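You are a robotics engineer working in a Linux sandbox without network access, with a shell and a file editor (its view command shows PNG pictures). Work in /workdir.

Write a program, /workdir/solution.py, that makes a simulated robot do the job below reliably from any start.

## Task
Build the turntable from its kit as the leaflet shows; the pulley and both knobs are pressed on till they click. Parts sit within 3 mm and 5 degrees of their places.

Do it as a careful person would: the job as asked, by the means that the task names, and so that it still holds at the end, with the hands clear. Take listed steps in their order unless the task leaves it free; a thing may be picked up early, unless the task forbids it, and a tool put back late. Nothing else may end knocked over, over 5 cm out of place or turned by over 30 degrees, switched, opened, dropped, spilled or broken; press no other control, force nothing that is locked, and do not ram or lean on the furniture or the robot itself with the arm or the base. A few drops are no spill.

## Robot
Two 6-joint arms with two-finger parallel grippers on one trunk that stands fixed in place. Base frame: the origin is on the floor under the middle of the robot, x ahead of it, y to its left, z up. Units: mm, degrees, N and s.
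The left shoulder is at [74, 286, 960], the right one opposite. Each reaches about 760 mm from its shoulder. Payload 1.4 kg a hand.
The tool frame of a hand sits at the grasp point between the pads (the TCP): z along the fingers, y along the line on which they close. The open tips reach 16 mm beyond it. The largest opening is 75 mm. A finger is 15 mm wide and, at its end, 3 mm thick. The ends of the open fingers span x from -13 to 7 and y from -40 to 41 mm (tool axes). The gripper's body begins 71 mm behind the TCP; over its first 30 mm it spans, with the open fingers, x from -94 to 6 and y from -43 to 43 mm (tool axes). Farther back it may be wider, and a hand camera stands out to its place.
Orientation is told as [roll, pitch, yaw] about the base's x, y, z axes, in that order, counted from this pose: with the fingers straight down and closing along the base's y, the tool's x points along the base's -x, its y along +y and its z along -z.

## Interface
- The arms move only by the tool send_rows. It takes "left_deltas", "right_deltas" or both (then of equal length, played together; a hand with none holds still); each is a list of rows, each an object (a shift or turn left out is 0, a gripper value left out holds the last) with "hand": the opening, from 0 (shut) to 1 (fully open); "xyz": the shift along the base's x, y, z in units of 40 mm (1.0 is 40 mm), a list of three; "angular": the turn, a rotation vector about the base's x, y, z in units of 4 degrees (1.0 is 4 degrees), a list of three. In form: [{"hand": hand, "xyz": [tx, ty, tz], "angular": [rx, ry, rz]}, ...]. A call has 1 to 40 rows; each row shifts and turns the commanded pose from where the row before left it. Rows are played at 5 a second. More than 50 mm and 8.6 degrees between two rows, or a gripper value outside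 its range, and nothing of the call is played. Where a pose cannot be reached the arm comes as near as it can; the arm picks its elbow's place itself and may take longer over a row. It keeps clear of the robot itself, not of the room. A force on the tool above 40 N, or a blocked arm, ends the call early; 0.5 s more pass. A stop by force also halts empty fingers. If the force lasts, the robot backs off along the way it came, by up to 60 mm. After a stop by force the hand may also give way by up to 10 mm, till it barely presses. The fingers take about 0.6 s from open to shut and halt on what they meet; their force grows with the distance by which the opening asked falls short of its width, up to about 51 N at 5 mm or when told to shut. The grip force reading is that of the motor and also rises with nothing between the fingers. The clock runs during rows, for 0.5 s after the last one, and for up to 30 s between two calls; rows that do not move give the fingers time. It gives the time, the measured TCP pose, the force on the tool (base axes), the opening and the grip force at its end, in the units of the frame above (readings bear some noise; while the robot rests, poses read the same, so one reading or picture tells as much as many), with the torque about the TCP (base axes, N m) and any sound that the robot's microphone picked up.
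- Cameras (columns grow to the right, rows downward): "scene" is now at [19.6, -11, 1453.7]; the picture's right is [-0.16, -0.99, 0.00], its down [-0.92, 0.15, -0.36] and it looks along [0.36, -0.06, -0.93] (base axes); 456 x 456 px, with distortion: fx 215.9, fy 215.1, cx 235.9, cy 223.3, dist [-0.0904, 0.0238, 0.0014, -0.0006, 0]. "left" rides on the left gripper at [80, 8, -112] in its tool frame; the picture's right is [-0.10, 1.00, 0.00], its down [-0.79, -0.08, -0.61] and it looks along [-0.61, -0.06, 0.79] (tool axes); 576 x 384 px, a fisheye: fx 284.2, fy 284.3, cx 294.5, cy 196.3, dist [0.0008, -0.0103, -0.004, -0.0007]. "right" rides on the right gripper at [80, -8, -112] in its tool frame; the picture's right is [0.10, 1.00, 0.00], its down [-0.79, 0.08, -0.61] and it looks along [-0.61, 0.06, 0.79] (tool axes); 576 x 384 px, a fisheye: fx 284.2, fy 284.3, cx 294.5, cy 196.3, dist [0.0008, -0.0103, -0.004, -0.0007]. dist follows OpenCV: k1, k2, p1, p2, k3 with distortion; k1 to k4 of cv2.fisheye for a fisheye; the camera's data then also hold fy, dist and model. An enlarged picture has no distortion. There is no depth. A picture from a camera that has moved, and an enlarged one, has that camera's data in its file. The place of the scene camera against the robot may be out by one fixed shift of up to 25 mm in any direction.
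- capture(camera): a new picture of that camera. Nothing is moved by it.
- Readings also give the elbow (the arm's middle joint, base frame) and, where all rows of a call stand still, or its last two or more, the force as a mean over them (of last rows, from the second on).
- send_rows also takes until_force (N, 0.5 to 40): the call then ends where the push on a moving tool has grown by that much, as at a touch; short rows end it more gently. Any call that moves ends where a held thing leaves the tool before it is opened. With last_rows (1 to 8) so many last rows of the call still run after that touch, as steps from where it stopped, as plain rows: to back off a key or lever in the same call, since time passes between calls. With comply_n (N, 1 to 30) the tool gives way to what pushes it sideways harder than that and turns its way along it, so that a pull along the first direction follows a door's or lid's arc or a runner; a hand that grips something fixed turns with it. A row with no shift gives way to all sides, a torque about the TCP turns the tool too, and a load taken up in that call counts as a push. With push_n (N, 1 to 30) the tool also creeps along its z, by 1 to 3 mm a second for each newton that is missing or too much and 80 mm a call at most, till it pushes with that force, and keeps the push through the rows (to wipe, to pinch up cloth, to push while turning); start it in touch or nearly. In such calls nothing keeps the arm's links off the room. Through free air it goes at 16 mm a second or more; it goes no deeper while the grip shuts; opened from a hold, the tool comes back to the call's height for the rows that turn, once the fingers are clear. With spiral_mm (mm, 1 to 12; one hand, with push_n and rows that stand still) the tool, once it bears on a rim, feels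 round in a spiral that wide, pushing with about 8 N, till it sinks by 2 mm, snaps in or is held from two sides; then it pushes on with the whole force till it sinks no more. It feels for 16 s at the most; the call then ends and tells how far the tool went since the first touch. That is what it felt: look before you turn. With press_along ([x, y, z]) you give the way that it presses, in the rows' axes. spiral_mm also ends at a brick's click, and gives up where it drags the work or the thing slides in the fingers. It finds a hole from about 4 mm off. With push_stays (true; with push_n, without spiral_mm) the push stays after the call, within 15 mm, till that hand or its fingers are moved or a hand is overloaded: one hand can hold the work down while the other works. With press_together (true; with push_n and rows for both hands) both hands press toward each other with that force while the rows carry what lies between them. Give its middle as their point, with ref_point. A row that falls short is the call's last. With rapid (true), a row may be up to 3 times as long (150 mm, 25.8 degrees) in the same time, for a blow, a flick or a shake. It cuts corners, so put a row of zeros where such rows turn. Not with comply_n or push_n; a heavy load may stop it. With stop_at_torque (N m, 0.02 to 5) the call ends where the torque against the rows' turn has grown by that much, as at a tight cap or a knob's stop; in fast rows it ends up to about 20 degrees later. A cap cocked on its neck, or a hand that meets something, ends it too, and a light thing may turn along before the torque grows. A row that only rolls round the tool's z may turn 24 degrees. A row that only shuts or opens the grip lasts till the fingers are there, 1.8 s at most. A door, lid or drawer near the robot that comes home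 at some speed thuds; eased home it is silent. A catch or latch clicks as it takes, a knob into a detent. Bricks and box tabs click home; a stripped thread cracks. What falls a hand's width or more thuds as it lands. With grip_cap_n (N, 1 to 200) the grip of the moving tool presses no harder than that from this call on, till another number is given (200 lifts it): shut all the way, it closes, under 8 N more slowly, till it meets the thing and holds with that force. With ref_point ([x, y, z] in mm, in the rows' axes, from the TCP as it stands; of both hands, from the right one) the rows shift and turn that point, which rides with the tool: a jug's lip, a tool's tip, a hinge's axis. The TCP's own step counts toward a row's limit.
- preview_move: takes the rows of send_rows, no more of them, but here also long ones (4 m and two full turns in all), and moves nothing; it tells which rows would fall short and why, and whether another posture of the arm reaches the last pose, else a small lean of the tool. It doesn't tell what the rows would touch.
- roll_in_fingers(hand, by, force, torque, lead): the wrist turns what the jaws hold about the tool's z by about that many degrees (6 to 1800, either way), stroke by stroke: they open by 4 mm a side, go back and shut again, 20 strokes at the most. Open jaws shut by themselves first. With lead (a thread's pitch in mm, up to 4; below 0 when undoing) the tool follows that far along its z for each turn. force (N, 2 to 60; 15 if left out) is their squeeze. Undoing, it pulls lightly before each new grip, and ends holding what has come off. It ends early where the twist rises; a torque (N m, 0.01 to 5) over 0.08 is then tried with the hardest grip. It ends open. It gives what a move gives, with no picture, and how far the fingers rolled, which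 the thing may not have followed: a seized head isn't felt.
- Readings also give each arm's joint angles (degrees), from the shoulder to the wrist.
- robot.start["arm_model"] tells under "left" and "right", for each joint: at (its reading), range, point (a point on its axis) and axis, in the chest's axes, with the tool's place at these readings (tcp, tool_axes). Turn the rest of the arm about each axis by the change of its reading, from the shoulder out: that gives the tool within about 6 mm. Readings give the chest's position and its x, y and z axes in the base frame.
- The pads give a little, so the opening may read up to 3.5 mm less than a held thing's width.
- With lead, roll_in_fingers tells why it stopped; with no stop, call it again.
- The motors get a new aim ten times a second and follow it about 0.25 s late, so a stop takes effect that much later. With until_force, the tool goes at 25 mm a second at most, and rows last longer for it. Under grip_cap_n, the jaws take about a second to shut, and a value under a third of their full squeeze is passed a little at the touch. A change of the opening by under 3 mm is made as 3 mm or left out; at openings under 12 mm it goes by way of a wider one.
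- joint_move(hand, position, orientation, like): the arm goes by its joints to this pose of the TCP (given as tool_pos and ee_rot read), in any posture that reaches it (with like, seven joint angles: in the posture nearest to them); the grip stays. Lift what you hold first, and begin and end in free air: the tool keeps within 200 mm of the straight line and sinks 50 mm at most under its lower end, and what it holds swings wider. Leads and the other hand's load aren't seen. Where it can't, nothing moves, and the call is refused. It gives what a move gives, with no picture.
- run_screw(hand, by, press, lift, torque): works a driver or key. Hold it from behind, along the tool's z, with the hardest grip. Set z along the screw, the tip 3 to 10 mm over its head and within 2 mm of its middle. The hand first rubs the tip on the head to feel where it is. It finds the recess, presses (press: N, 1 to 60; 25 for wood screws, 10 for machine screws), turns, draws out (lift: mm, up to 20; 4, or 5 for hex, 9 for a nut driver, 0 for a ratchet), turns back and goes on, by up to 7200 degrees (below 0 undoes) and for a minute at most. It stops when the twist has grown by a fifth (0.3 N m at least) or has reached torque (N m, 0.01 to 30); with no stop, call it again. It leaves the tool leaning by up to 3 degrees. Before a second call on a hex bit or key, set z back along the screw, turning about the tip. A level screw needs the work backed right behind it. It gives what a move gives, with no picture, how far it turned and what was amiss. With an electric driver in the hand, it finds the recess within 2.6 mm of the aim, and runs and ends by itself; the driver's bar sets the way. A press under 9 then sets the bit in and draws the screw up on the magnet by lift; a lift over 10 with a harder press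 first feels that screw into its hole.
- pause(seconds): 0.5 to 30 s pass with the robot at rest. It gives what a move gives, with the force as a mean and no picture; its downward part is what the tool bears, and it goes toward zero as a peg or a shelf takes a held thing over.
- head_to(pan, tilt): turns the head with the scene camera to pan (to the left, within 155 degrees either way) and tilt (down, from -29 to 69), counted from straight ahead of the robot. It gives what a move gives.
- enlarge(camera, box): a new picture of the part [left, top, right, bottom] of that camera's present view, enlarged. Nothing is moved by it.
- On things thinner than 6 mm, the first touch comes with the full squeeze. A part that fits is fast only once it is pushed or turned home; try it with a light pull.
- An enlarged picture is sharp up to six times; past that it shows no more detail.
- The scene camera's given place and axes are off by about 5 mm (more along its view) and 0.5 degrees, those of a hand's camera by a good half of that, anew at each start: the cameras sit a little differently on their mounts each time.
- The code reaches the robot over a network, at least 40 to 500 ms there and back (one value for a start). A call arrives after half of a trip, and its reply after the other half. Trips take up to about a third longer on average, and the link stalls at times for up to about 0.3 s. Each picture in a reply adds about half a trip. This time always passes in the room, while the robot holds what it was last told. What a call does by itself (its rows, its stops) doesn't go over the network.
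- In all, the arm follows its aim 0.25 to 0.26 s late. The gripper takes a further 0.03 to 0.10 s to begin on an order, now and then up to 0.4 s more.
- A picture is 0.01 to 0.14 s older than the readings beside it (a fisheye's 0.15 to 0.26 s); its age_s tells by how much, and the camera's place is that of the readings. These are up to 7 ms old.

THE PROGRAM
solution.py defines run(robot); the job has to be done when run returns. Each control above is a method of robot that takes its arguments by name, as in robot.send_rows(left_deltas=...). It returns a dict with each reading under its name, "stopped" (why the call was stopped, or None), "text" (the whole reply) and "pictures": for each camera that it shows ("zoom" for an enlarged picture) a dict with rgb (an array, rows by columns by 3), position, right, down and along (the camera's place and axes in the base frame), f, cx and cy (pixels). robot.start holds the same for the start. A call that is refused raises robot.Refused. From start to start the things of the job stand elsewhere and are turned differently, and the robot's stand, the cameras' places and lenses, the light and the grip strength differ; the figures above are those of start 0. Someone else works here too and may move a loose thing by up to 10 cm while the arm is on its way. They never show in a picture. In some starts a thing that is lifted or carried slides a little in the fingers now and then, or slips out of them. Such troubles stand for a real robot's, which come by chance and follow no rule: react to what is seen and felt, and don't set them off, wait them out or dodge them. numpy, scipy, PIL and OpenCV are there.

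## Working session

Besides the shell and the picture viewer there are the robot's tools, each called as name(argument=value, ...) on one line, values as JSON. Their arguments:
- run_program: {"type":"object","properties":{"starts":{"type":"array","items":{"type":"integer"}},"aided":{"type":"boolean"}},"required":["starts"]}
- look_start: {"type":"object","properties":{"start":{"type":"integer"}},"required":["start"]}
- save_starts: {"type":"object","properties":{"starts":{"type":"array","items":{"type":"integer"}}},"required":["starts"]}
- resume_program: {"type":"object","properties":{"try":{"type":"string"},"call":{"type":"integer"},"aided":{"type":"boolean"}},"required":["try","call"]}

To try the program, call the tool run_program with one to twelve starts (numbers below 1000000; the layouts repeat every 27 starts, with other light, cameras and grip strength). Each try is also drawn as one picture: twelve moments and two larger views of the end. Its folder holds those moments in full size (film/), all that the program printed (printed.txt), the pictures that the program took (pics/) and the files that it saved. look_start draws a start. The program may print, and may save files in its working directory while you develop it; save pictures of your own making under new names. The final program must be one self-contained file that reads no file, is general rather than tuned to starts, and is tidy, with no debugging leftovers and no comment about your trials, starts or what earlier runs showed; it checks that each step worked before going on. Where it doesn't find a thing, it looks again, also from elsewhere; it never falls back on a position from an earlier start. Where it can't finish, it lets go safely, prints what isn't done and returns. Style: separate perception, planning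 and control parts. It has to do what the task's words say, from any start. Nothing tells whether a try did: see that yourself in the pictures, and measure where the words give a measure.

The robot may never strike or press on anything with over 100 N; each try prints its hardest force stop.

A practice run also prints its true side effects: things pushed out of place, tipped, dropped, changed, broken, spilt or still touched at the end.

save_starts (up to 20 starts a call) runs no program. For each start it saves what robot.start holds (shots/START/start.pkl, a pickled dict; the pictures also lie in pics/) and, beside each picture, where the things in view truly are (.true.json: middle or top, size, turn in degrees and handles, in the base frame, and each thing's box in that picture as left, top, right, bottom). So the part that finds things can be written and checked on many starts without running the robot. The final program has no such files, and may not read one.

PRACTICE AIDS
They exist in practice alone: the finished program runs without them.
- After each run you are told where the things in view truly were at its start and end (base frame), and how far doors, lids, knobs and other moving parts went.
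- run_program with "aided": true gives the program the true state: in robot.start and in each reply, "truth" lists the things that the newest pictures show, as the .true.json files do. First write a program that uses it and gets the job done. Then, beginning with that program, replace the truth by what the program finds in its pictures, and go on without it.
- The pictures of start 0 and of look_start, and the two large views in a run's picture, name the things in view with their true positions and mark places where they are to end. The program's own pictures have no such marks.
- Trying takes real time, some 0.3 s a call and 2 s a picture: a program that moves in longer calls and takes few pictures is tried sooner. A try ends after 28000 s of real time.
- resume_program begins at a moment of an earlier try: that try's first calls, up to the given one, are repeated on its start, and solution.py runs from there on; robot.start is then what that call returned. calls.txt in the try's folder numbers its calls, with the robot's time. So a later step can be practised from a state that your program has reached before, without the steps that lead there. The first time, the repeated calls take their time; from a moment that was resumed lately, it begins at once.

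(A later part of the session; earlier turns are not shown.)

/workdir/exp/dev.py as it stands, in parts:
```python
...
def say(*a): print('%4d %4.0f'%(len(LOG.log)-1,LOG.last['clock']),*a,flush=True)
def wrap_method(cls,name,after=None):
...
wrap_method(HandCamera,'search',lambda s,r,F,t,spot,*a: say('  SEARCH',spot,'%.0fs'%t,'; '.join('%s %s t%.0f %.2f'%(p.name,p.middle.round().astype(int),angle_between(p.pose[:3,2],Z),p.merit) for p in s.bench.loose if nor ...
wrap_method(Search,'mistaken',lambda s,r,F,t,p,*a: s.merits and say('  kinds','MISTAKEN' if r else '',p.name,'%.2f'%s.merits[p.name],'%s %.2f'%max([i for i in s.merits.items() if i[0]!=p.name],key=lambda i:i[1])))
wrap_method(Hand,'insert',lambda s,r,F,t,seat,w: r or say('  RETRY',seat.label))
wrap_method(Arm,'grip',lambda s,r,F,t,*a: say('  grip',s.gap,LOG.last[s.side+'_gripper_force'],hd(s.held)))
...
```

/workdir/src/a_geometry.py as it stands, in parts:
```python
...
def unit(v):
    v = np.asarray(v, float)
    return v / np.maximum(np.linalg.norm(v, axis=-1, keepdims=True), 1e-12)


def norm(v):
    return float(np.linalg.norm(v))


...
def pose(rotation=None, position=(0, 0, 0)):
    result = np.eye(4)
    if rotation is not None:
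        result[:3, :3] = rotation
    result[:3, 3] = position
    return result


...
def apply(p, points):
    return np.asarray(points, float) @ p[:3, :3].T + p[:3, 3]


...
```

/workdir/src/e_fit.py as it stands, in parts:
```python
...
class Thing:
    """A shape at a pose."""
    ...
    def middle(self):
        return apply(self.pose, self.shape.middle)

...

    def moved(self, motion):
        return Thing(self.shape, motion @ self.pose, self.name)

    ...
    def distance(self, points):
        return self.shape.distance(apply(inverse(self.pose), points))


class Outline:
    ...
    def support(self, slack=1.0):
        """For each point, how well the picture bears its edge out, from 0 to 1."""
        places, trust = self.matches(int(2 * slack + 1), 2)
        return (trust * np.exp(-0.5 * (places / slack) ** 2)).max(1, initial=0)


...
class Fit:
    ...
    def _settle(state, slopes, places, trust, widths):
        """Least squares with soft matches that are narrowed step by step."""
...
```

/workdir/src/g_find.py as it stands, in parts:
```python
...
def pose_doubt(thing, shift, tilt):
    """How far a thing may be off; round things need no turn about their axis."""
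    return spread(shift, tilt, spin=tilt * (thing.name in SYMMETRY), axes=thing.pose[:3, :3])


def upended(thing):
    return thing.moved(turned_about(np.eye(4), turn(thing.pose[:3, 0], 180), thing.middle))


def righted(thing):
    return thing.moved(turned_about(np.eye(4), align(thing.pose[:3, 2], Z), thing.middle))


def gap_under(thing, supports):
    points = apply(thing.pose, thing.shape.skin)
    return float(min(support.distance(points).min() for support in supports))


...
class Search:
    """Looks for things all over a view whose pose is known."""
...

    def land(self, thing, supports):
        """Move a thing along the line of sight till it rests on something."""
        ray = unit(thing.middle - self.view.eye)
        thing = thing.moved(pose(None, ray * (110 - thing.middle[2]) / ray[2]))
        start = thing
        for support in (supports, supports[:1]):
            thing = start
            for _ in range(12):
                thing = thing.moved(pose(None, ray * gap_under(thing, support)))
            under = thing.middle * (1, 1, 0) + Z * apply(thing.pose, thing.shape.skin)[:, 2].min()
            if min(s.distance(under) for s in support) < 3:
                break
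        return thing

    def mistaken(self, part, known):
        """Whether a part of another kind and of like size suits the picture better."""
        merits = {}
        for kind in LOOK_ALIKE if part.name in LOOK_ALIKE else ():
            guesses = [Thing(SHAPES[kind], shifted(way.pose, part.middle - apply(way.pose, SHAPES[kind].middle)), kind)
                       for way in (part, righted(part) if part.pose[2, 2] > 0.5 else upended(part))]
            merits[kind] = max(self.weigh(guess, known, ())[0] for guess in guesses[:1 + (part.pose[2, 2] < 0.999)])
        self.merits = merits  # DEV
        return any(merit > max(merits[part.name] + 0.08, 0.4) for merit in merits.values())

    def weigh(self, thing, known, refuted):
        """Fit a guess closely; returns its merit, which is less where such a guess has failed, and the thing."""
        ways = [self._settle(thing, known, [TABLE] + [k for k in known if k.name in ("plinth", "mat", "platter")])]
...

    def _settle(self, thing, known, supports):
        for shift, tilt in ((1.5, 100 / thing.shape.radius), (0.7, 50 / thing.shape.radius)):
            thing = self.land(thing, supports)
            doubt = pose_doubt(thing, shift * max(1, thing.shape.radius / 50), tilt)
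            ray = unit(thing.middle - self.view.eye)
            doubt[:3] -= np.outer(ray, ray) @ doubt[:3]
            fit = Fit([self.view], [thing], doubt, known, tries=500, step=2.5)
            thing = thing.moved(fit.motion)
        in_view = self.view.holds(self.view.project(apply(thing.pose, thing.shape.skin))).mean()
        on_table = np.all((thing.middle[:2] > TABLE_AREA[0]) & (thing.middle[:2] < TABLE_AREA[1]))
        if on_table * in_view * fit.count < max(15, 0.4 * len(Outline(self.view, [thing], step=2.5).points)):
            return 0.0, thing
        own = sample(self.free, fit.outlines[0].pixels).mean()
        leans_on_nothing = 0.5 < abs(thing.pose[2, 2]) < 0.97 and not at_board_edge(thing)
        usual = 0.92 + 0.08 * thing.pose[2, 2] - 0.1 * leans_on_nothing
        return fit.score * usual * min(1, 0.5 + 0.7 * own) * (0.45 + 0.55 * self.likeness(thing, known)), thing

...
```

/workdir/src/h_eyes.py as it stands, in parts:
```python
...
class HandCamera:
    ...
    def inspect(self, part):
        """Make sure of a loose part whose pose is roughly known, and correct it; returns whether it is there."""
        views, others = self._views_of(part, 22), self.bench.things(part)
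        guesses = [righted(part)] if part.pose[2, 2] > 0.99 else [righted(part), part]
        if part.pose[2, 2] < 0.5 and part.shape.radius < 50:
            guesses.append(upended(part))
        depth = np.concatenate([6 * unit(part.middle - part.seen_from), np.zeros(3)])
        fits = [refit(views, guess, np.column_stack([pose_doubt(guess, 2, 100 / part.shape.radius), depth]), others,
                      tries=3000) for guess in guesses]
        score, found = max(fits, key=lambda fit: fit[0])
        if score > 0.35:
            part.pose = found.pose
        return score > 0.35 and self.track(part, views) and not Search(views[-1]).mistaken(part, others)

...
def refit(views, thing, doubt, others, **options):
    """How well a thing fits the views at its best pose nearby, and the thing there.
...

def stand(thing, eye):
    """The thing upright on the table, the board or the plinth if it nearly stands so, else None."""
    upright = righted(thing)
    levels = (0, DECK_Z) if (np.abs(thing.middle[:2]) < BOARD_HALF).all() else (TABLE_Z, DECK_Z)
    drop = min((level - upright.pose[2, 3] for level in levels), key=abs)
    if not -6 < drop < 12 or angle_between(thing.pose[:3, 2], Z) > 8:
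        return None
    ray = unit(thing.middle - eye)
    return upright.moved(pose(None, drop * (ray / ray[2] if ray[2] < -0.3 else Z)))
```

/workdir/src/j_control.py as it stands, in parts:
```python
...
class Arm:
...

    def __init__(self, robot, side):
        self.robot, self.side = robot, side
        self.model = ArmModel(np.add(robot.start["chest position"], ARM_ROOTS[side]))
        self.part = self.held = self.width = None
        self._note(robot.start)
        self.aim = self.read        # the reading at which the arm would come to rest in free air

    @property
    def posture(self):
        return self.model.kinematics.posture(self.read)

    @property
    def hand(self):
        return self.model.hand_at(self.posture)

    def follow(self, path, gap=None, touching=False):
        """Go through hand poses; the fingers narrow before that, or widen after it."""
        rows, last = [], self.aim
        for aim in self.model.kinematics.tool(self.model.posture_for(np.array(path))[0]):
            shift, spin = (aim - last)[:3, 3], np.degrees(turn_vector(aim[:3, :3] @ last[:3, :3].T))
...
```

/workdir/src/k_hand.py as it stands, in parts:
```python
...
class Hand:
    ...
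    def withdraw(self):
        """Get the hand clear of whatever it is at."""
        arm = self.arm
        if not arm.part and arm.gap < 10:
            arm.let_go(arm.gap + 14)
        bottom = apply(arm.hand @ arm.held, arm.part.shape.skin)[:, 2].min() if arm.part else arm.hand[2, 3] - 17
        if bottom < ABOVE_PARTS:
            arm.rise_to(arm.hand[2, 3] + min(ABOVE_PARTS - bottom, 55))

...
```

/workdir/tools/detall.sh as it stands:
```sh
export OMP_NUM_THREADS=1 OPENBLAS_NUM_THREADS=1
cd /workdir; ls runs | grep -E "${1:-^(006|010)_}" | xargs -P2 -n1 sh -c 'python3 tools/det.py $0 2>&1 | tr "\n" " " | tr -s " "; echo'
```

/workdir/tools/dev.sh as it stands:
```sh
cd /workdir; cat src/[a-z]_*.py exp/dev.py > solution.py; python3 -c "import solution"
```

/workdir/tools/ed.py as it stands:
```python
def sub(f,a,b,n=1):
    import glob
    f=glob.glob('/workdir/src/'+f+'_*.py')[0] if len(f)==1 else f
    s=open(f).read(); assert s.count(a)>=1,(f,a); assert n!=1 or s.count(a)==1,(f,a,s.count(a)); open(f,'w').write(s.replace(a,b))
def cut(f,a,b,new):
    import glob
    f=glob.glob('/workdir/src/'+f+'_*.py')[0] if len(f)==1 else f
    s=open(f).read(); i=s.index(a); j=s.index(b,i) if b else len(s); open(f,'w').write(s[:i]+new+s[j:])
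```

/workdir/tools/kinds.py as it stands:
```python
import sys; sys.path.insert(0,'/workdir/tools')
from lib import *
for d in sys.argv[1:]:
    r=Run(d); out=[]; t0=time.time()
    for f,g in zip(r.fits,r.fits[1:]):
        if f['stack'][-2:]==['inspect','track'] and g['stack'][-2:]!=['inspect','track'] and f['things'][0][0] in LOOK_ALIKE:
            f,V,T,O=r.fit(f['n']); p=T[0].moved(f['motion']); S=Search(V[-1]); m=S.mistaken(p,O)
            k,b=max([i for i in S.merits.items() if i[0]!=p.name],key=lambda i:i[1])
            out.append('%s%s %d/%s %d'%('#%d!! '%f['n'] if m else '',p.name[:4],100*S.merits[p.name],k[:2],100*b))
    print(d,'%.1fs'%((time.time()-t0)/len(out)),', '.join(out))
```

View /workdir/v/a.png

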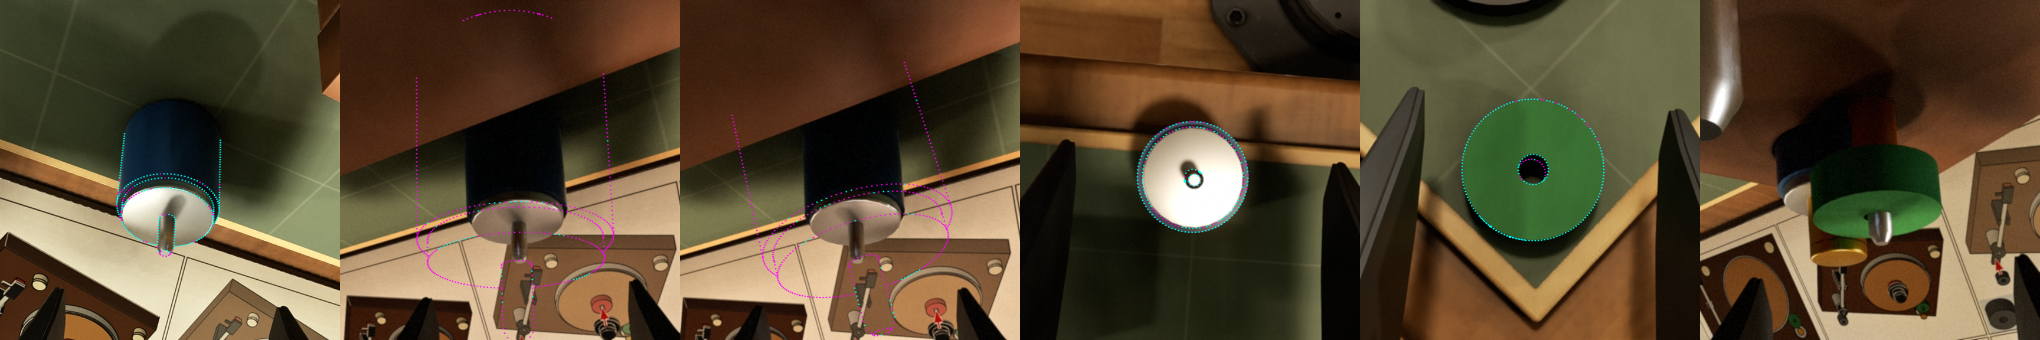

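```bash
cd /workdir && cat > /tmp/e.py <<'E'
exec(open('tools/ed.py').read())
cut('g','    def land(self','    def _settle(self','''    def land(self, thing, supports):
        """Move a thing along the line of sight till it touches one of the supports."""
        ray = unit(thing.middle - self.view.eye)
        thing = thing.moved(pose(None, ray * (110 - thing.middle[2]) / ray[2]))
        for _ in range(12):
            thing = thing.moved(pose(None, ray * gap_under(thing, supports)))
        return thing

    def weigh(self, thing, known, refuted):
        """Fit a guess closely, on whatever may bear it; returns its merit and the thing.

        The merit is less where such a guess has failed before.
        """
        supports = [BARE_TABLE, TABLE] + [k for k in known if k.name in ("plinth", "mat", "platter")]
        best, last = (0.0, thing), np.inf
        for some in (supports[1:], supports[1:2], supports[:1]):
            landed = self.land(thing, some)
            foot = np.array([*landed.middle[:2], landed.bottom])
            balanced = len(some) == 1 or min(support.distance(foot) for support in some) < 3
            if balanced and landed.bottom < last - 2 and gap_under(landed, supports) > -4:
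                best, last = max(best, self._settle(landed, known, some), key=lambda way: way[0]), landed.bottom
        merit, thing = best
        failures = [norm(wrong.middle - thing.middle) < 15 for wrong in refuted if wrong.name == thing.name]
        return merit - 0.03 * len(failures) - 0.1 * sum(failures), thing

''')
sub('e','''    def moved(self, motion):''','''    @property
    def bottom(self):
        return apply(self.pose, self.shape.skin)[:, 2].min()

    def moved(self, motion):''')
sub('k','bottom = apply(arm.hand @ arm.held, arm.part.shape.skin)[:, 2].min() if arm.part','bottom = arm.part.bottom if arm.part')
sub('h','not Search(views[-1]).mistaken(part, others)','not mistaken(views, part, others)')
sub('h','''def stand(thing, eye):''','''def mistaken(views, part, others):
    """Whether a part of another kind that rests at the same level fits the views better."""
    scores, ray = {}, unit(part.middle - views[0].eye)
    ways = [part] + [righted(part) if part.pose[2, 2] > 0.5 else upended(part)] * bool(part.pose[2, 2] < 0.999)
    for kind, way in product(LOOK_ALIKE if part.name in LOOK_ALIKE else (), ways):
        guess = Thing(SHAPES[kind], way.pose, kind)
        guess = guess.moved(pose(None, part.middle - guess.middle))
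        guess = guess.moved(pose(None, ray * (part.bottom - guess.bottom) / min(ray[2], -0.4)))
        doubt = pose_doubt(guess, 1.5, 1.5 if guess.pose[2, 2] > 0.999 else 5)
        doubt[:3] -= 0.7 * np.outer(ray, ray) @ doubt[:3]
        scores[kind] = max(scores.get(kind, 0), refit(views, guess, doubt, others, tries=500)[0])
    mistaken.scores = scores  # DEV
    return any(score > scores[part.name] + 0.07 for score in scores.values())


def stand(thing, eye):''')
D='exp/dev.py'
cut(D,"wrap_method(Search,'mistaken'","wrap_method(Hand,'insert'","""_mi=mistaken
def mistaken(v,p,o):
    STACK.append('mistaken'); r=_mi(v,p,o); STACK.pop(); S=mistaken.scores
    if S: say('  kinds','MISTAKEN' if r else '',p.name,'%.2f'%S[p.name],'%s %.2f'%max([i for i in S.items() if i[0]!=p.name],key=lambda i:i[1]))
    return r
""")
sub('tools/kinds.py','S=Search(V[-1]); m=S.mistaken(p,O)','m=mistaken(V,stand(p,V[0].eye) or p,O)')
sub('tools/kinds.py','S.merits','mistaken.scores',0)
E
python3 /tmp/e.py; export OMP_NUM_THREADS=1; python3 tools/kinds.py 012_start5 012_start10 & python3 tools/kinds.py 012_start12 012_start13; wait; sh tools/detall.sh "^(006|010|012_start5|011_start23)" | sed -E 's/ *plinth [0-9.]+ //; s/board.*\] //' | cut -c1-200
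```

```text
012_start12 0.2s bear 83/mo 44, moto 77/id 84, pull 80/kn 17, knob 80/ri 45, knob 85/ri 44, idle 85/be 37, idle 91/we 51, idle 88/ri 45, idle 83/ri 35, idle 86/ri 43, weig 80/id 76, ring 83/kn 38, ring 85/kn 53, ring 88/kn 35
012_start13 0.2s bear 79/mo 26
012_start5 0.3s bear 89/mo 36, moto 77/be 41, pull 81/kn 18, pull 82/ri 20, pull 78/kn 45, pull 86/id 15, pull 82/ri 19, pull 90/kn 30, pull 81/ri 17, pull 86/kn 17, pull 86/kn 16, pull 82/ri 18, pull 82/kn 40
012_start10 0.3s bear 93/mo 32, moto 64/be 50, moto 66/be 49, moto 76/be 34, moto 69/id 48, moto 75/id 53, pull 90/kn 18, pull 77/ri 28, pull 67/kn 20, knob 66/ri 44, knob 77/ri 45, knob 70/ri 38, idle 89/ri 25
006_start10 t 6 18 pulley 0.63/0.31 t=9/0, knob 0.67/0.61 
006_start1 t 5 25 spindle 0.66/0.54 
006_start18 t 3 26 ring 0.65/0.57 
006_start13 t 4 35 spindle 0.52/0.66 t=105/104 
006_start20 t 6 23 spindle 0.67/0.65, pulley 0.58/0.44 t=86/88, knob 0.86/0.45 d=2 t=21/31 
006_start3 t 3 13 ring 0.63/0.56 t=89/90 
006_start21 t 6 48 spindle 0.54/0.46 t=101/104 
006_start7 t 4 20 spindle 0.67/0.67 d=4, knob 0.60/0.48 
010_start0 t 6 16 spindle 0.77/0.54 d=13, knob 0.82/0.47 d=286 
010_start11 t 5 15 knob 0.48/0.48 t=85/86 
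010_start12 t 4 20 spindle 0.73/0.43 d=12, pillar 0.54/0.55 
010_start14 t 3 31 motor 0.53/0.31, pillar 0.56/0.44, ring 0.57/0.59 d=5 t=30/0, knob 0.65/0.58 
010_start16 t 4 19 motor 0.54/0.31, pulley 0.64/0.36 t=10/0 
010_start17 t 4 17 knob 0.78/0.79, knob 0.73/0.79 
010_start19 t 5 22 spindle 0.62/0.51 d=3, ring 0.65/0.53 d=2, pulley 0.70/0.30 t=10/0 
010_start2 t 5 26 ring 0.70/0.55 t=5/0, knob 0.55/0.58 t=84/86 
010_start4 t 4 19 pillar 0.54/0.41, ring 0.56/0.60 t=179/0 
010_start8 t 3 16 pillar 0.54/0.47, knob 0.56/0.47, knob 0.53/0.47 
010_start9 t 4 18 pillar 0.61/0.54, knob 0.75/0.75, knob 0.76/0.75 
010_start6 t 5 44 motor 0.56/0.32, pillar 0.54/0.51, ring 0.69/0.57 t=32/32 
011_start23 t 4 18 pillar 0.58/0.57, knob 0.74/0.61, knob 0.72/0.61 
012_start5 t 4 20 spindle 0.71/0.70 d=12, pulley 0.55/0.33 d=3 t=14/0 
```

```bash
cd /workdir; wc -l src/*; cat src/h_eyes.py
```

```text
   102 src/a_geometry.py
   140 src/b_camera.py
   188 src/c_shapes.py
   128 src/d_kit.py
   173 src/e_fit.py
   200 src/f_arm.py
   307 src/g_find.py
   262 src/h_eyes.py
   321 src/i_plan.py
   125 src/j_control.py
   212 src/k_hand.py
   177 src/l_job.py
     4 src/z_run.py
  2339 total


# ============================================================================
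# Perception: the robot's cameras, and what is known of the bench
# ============================================================================

MADE_OUT = 0.4      # the least share of a part's edges that a close-up has to bear out
PITCH_BLACK = 3.4   # a tone


class Bench:
    """What is known of the things on the table."""

    def __init__(self):
        self.plinth = self.leaflet = self.trunk = None
        self.loose, self.refuted, self.lost = [], [], []
        self.fitted = {}

    def things(self, but=None):
        return [t for t in (*FIXTURES, self.leaflet, self.plinth, *self.fitted.values(), *self.loose) if t is not but]

    def obstacles(self, but=None):
        return [TABLE, BEYOND, self.trunk] + self.things(but)[1:]

    def host(self, seat):
        return self.plinth if seat.host == "plinth" else self.fitted[seat.host]

    def place_of(self, seat, host=None):
        point = apply((host or self.host(seat)).pose, (*seat.at, 0))
        return pose(self.plinth.pose[:3, :3], (*point[:2], seat.home))

    def missing(self):
        """The kinds of the parts that are still to be fitted and whose places aren't known."""
        kinds = [seat.kind for seat in BUILD_ORDER if seat.label not in self.fitted]
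        for part in self.loose:
            kinds.remove(part.name)
        return kinds

    def refute(self, part):
        self.loose.remove(part)
        self.refuted.append(part)

    def move_plinth(self, plinth):
        for part in self.fitted.values():
            part.pose = plinth.pose @ inverse(self.plinth.pose) @ part.pose
        self.plinth = plinth


class SceneCamera:
    """Takes stock of the whole table."""

    TILE = 0.36     # the side of an enlarged picture, as a share of the focal length

    def __init__(self, robot, bench):
        self.robot, self.bench = robot, bench
        self.base = None        # the robot's base frame in the world

    def picture(self, pan):
        """A sharp view of the table with its pose in the world, or None where the board isn't found."""
        self.robot.head_to(pan=pan, tilt=69)
        wide = View(self.robot.capture(camera="scene")["pictures"]["scene"])
        find_board(wide)
        view = stitch([View(self.robot.enlarge(camera="scene", box=box)["pictures"]["zoom"]) for box in self._boxes(wide)])
        view.pose = wide.pose
        for _ in range(4):
            if locate_camera([view], FIXTURES, spread(4, 0.5, 10), np.zeros(3), step=10, tries=6000).score > 0.55:
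                break
        fit = locate_camera([view], FIXTURES, spread(2, 0.3), np.zeros(3), step=6)
        return view if fit.score > 0.3 else None

    def _boxes(self, wide):
        corners = [(x, y, z) for x in TABLE_AREA[:, 0] for y in 1.04 * TABLE_AREA[:, 1] for z in (TABLE_Z, 40)]
        local = apply(inverse(wide.pose), corners)
        flat = local[:, :2] / local[:, 2:]
        low, high, half = flat.min(0), flat.max(0), self.TILE / 2
        counts = np.ceil((high - low) / (0.96 * self.TILE)).astype(int)
        for y, x in product(*(np.linspace(low[k] + half, high[k] - half, counts[k]) for k in (1, 0))):
            sides = wide.pixels_of(np.array([(x - half, y, 1), (x, y - half, 1), (x + half, y, 1), (x, y + half, 1)]))
            yield np.clip(sides[range(4), [0, 1, 0, 1]], 0, (wide.width, wide.height) * 2).tolist()

    def survey(self, pan=0):
        """Find the plinth and the loose parts anew; returns whether the plinth was found."""
        bench, view = self.bench, self.picture(pan)
        search = view and Search(view)
        plinth = search and search.plinth(bench.plinth, bench.fitted.values())
        if not plinth:
            return False
        seen = view.pose @ inverse(view.told)
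        upright = turn(Z, yaw_of(seen))
        self.base = pose(upright, -upright @ (*inverse(seen)[:2, 3], BOARD_HEIGHT))
        self.eye = view.eye
        self.view = view  # DEV
        bench.move_plinth(plinth)
        bench.leaflet = find_leaflet(view)
        before, bench.loose = bench.loose, []
        in_holder = Thing(SHAPES["rest"], pose(turn(Z, 90), (*REST_HOLDER, 0)), "rest")
        bench.loose = search.parts(bench.missing(), bench.things(), before + [in_holder], bench.refuted)
        bench.lost = [part for part in before if all(norm(part.middle - found.middle) > 15 for found in bench.loose)]
        return True


class HandCamera:
    """Finds where a hand truly is, and measures parts from close by."""

    def __init__(self, robot, arm, bench):
        self.robot, self.arm, self.bench = robot, arm, bench
        self.mount = inverse(arm.read) @ View(robot.start["pictures"][arm.side]).told
        self.wide = None

    def calibrate(self, doubt):
        """Find how the camera sits on the hand, by the open fingers."""
        self._capture()
        views = [self.wide, self.close_up(apply(self.arm.hand, (0, 0, -5)), 55)]
        for view in views:
            view.pose, view.covered = self.mount, None
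        fingers = Thing(finger_edges(self.arm.gap), np.eye(4), "fingers")
        if locate_camera(views, [fingers], spread(doubt, 0.2), np.array([5, 0, 14]), step=1.5, tries=4000).score > 0.5:
            self.mount = self.wide.pose

    def locate(self, tries=1500):
        """Correct the arm's model by the board and the plinth; returns how well they fit the picture."""
        arm, landmarks = self.arm, FIXTURES + [self.bench.plinth]
        self._capture()
        others = [thing for thing in self.bench.things() if thing not in landmarks]
        fit = locate_camera([self.wide], landmarks, 1.3 * arm.model.doubt(arm.posture), arm.hand[:3, 3], others,
                            tries=tries, step=4)
        self.before = arm.hand  # DEV
        if fit.score > 0.25:
            variance = 4 * fit.error + np.diag([0.1, 0.1, 0.1, 0.02, 0.02, 0.02]) ** 2
            arm.model.learn(arm.posture, self.wide.pose @ inverse(self.mount), variance)
        self._place(self.wide)
        return fit.score

    def close_up(self, point, radius):
        """An enlarged view of what lies within the radius of a point."""
        wide = self.wide
        half = np.clip(wide.focal[0] * np.arctan(radius / norm(point - wide.eye)), 48, 150)
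        middle = np.clip(wide.project(point), half, (wide.width - half, wide.height - half))
        box = np.concatenate([middle - half, middle + half]).tolist()
        return self._place(View(self.robot.enlarge(camera=self.arm.side, box=box)["pictures"]["zoom"]))

    def search(self, spot, radius):
        """Look for the missing parts round a spot."""
        bench, area = self.bench, spot[:2] + np.array([[-radius], [radius]])
        search = Search(self.close_up(spot, radius + 15), area)
        bench.loose += search.parts(bench.missing(), bench.things(), (), bench.refuted)

    def inspect(self, part):
        """Make sure of a loose part whose pose is roughly known, and correct it; returns whether it is there."""
        views, others = self._views_of(part, 22), self.bench.things(part)
        guesses = [righted(part)] if part.pose[2, 2] > 0.99 else [righted(part), part]
        if part.pose[2, 2] < 0.5 and part.shape.radius < 50:
            guesses.append(upended(part))
        depth = np.concatenate([6 * unit(part.middle - part.seen_from), np.zeros(3)])
        fits = [refit(views, guess, np.column_stack([pose_doubt(guess, 2, 100 / part.shape.radius), depth]), others,
                      tries=3000) for guess in guesses]
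        score, found = max(fits, key=lambda fit: fit[0])
        if score > 0.35:
            part.pose = found.pose
        return score > 0.35 and self.track(part, views) and not mistaken(views, part, others)

    def track(self, part, views=None):
        """Follow up a loose part whose pose is nearly known; returns whether it is there."""
        views, others = views or self._views_of(part, 12), self.bench.things(part)
        score, found = refit(views, part, pose_doubt(part, 1, 30 / part.shape.radius), others)
        standing = stand(found, self.wide.eye)
        if standing:
            doubt = spread(0.6, 0, 0, 0.5 * (part.name in SYMMETRY))
            flat_score, standing = refit(views, standing, doubt, others)
            if flat_score > score - 0.08 - 0.03 * max(0, (standing.pose - found.pose)[2, 3] - 2):
                score, found = flat_score, standing
        if score > MADE_OUT:
            part.pose = found.pose
        return score > MADE_OUT

    def measure_held(self):
        """Find how the held part sits in the fingers; returns whether it was made out."""
        arm, part = self.arm, self.arm.part
        views, pivot = self._views_of(part, 8), apply(arm.hand, PINCH)
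        doubt = np.kron(np.eye(2), arm.hand[:3, :3]) * (0.6, 0.4, 0.6, 0.6, 1.2, 0.6)
        score, found = refit(views, part, doubt, self.bench.things(part), pivot=pivot, tries=500)
        for swivel in (0, 15, -15, 30, -30):
            guess = part.moved(turned_about(np.eye(4), turn(arm.hand[:3, 1], swivel), pivot))
            slid = refit(views, guess, doubt * (5, 1, 5, 1, 5, 1), self.bench.things(part), pivot=pivot, tries=4000)
            if slid[0] > score + 0.04:
                score, found = slid
            if score > 0.55:
                break
        if score > MADE_OUT:
            part.pose, arm.held = found.pose, inverse(arm.hand) @ found.pose
        return score > MADE_OUT

    def find_seat(self, seat):
        """The pose that a part has in its seat, by the pin or hole as it now stands; None if that isn't there."""
        host = self.bench.host(seat)
        point = self.bench.place_of(seat)[:3, 3] + (seat.entry - seat.home - 4) * Z
        score, found = refit([self.close_up(point, 28)], host, spread(0.7, 0, 0), self.bench.things(host), pivot=point)
        if score > MADE_OUT:
            return self.bench.place_of(seat, found)
        plinth = self.bench.plinth
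        support = Outline(self.wide, [plinth], self.bench.things(plinth), 4).support()
        return self.bench.place_of(seat) if support.sum() >= 0.25 * len(support) else None

    def measure_fitted(self, part):
        """How well a part that has been let go in its seat is made out, and the part as it is seen."""
        doubt = spread(1.2, 30 / part.shape.radius, 2.5, 0.7 * (part.name in SYMMETRY))
        return refit(self._views_of(part, 8), part, doubt, self.bench.things(part), tries=4000)

    def _views_of(self, part, margin):
        if part.shape.radius > 60:
            return [self.wide, self.close_up(apply(part.pose, 8 * Z), 35 + margin)]
        return [self.close_up(part.middle, part.shape.radius + margin)]

    def _capture(self):
        self.wide = self._place(View(self.robot.capture(camera=self.arm.side)["pictures"][self.arm.side]))

    def _place(self, view):
        arm, gap = self.arm, self.arm.gap
        if arm.part:
            arm.part.pose = arm.hand @ arm.held
        view.pose = arm.hand @ self.mount
        view.covered = lambda seen, points: fingers_hide(gap, self.mount[:3, 3],
                                                         apply(self.mount @ inverse(seen.pose), points))
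        return view


def refit(views, thing, doubt, others, **options):
    """How well a thing fits the views at its best pose nearby, and the thing there.

    Edges that would run through pitch-black parts of a picture count less against it.
    """
    fit = Fit(views, [thing], doubt, others, slack=1.5, **options)
    if not fit.score:
        return 0.0, thing
    lit = np.concatenate([sample(o.view.tone, o.pixels).max(1) > PITCH_BLACK for o in fit.outlines if len(o.pixels)])
    return fit.support.sum() / max(np.maximum(fit.support, 0.35 + 0.65 * lit).sum(), 30), thing.moved(fit.motion)


def mistaken(views, part, others):
    """Whether a part of another kind that rests at the same level fits the views better."""
    scores, ray = {}, unit(part.middle - views[0].eye)
    ways = [part] + [righted(part) if part.pose[2, 2] > 0.5 else upended(part)] * bool(part.pose[2, 2] < 0.999)
    for kind, way in product(LOOK_ALIKE if part.name in LOOK_ALIKE else (), ways):
        guess = Thing(SHAPES[kind], way.pose, kind)
        guess = guess.moved(pose(None, part.middle - guess.middle))
        guess = guess.moved(pose(None, ray * (part.bottom - guess.bottom) / min(ray[2], -0.4)))
        doubt = pose_doubt(guess, 1.5, 1.5 if guess.pose[2, 2] > 0.999 else 5)
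        doubt[:3] -= 0.7 * np.outer(ray, ray) @ doubt[:3]
        scores[kind] = max(scores.get(kind, 0), refit(views, guess, doubt, others, tries=500)[0])
    mistaken.scores = scores  # DEV
    return any(score > scores[part.name] + 0.07 for score in scores.values())


def stand(thing, eye):
    """The thing upright on the table, the board or the plinth if it nearly stands so, else None."""
    upright = righted(thing)
    levels = (0, DECK_Z) if (np.abs(thing.middle[:2]) < BOARD_HALF).all() else (TABLE_Z, DECK_Z)
    drop = min((level - upright.pose[2, 3] for level in levels), key=abs)
    if not -6 < drop < 12 or angle_between(thing.pose[:3, 2], Z) > 8:
        return None
    ray = unit(thing.middle - eye)
    return upright.moved(pose(None, drop * (ray / ray[2] if ray[2] < -0.3 else Z)))
```

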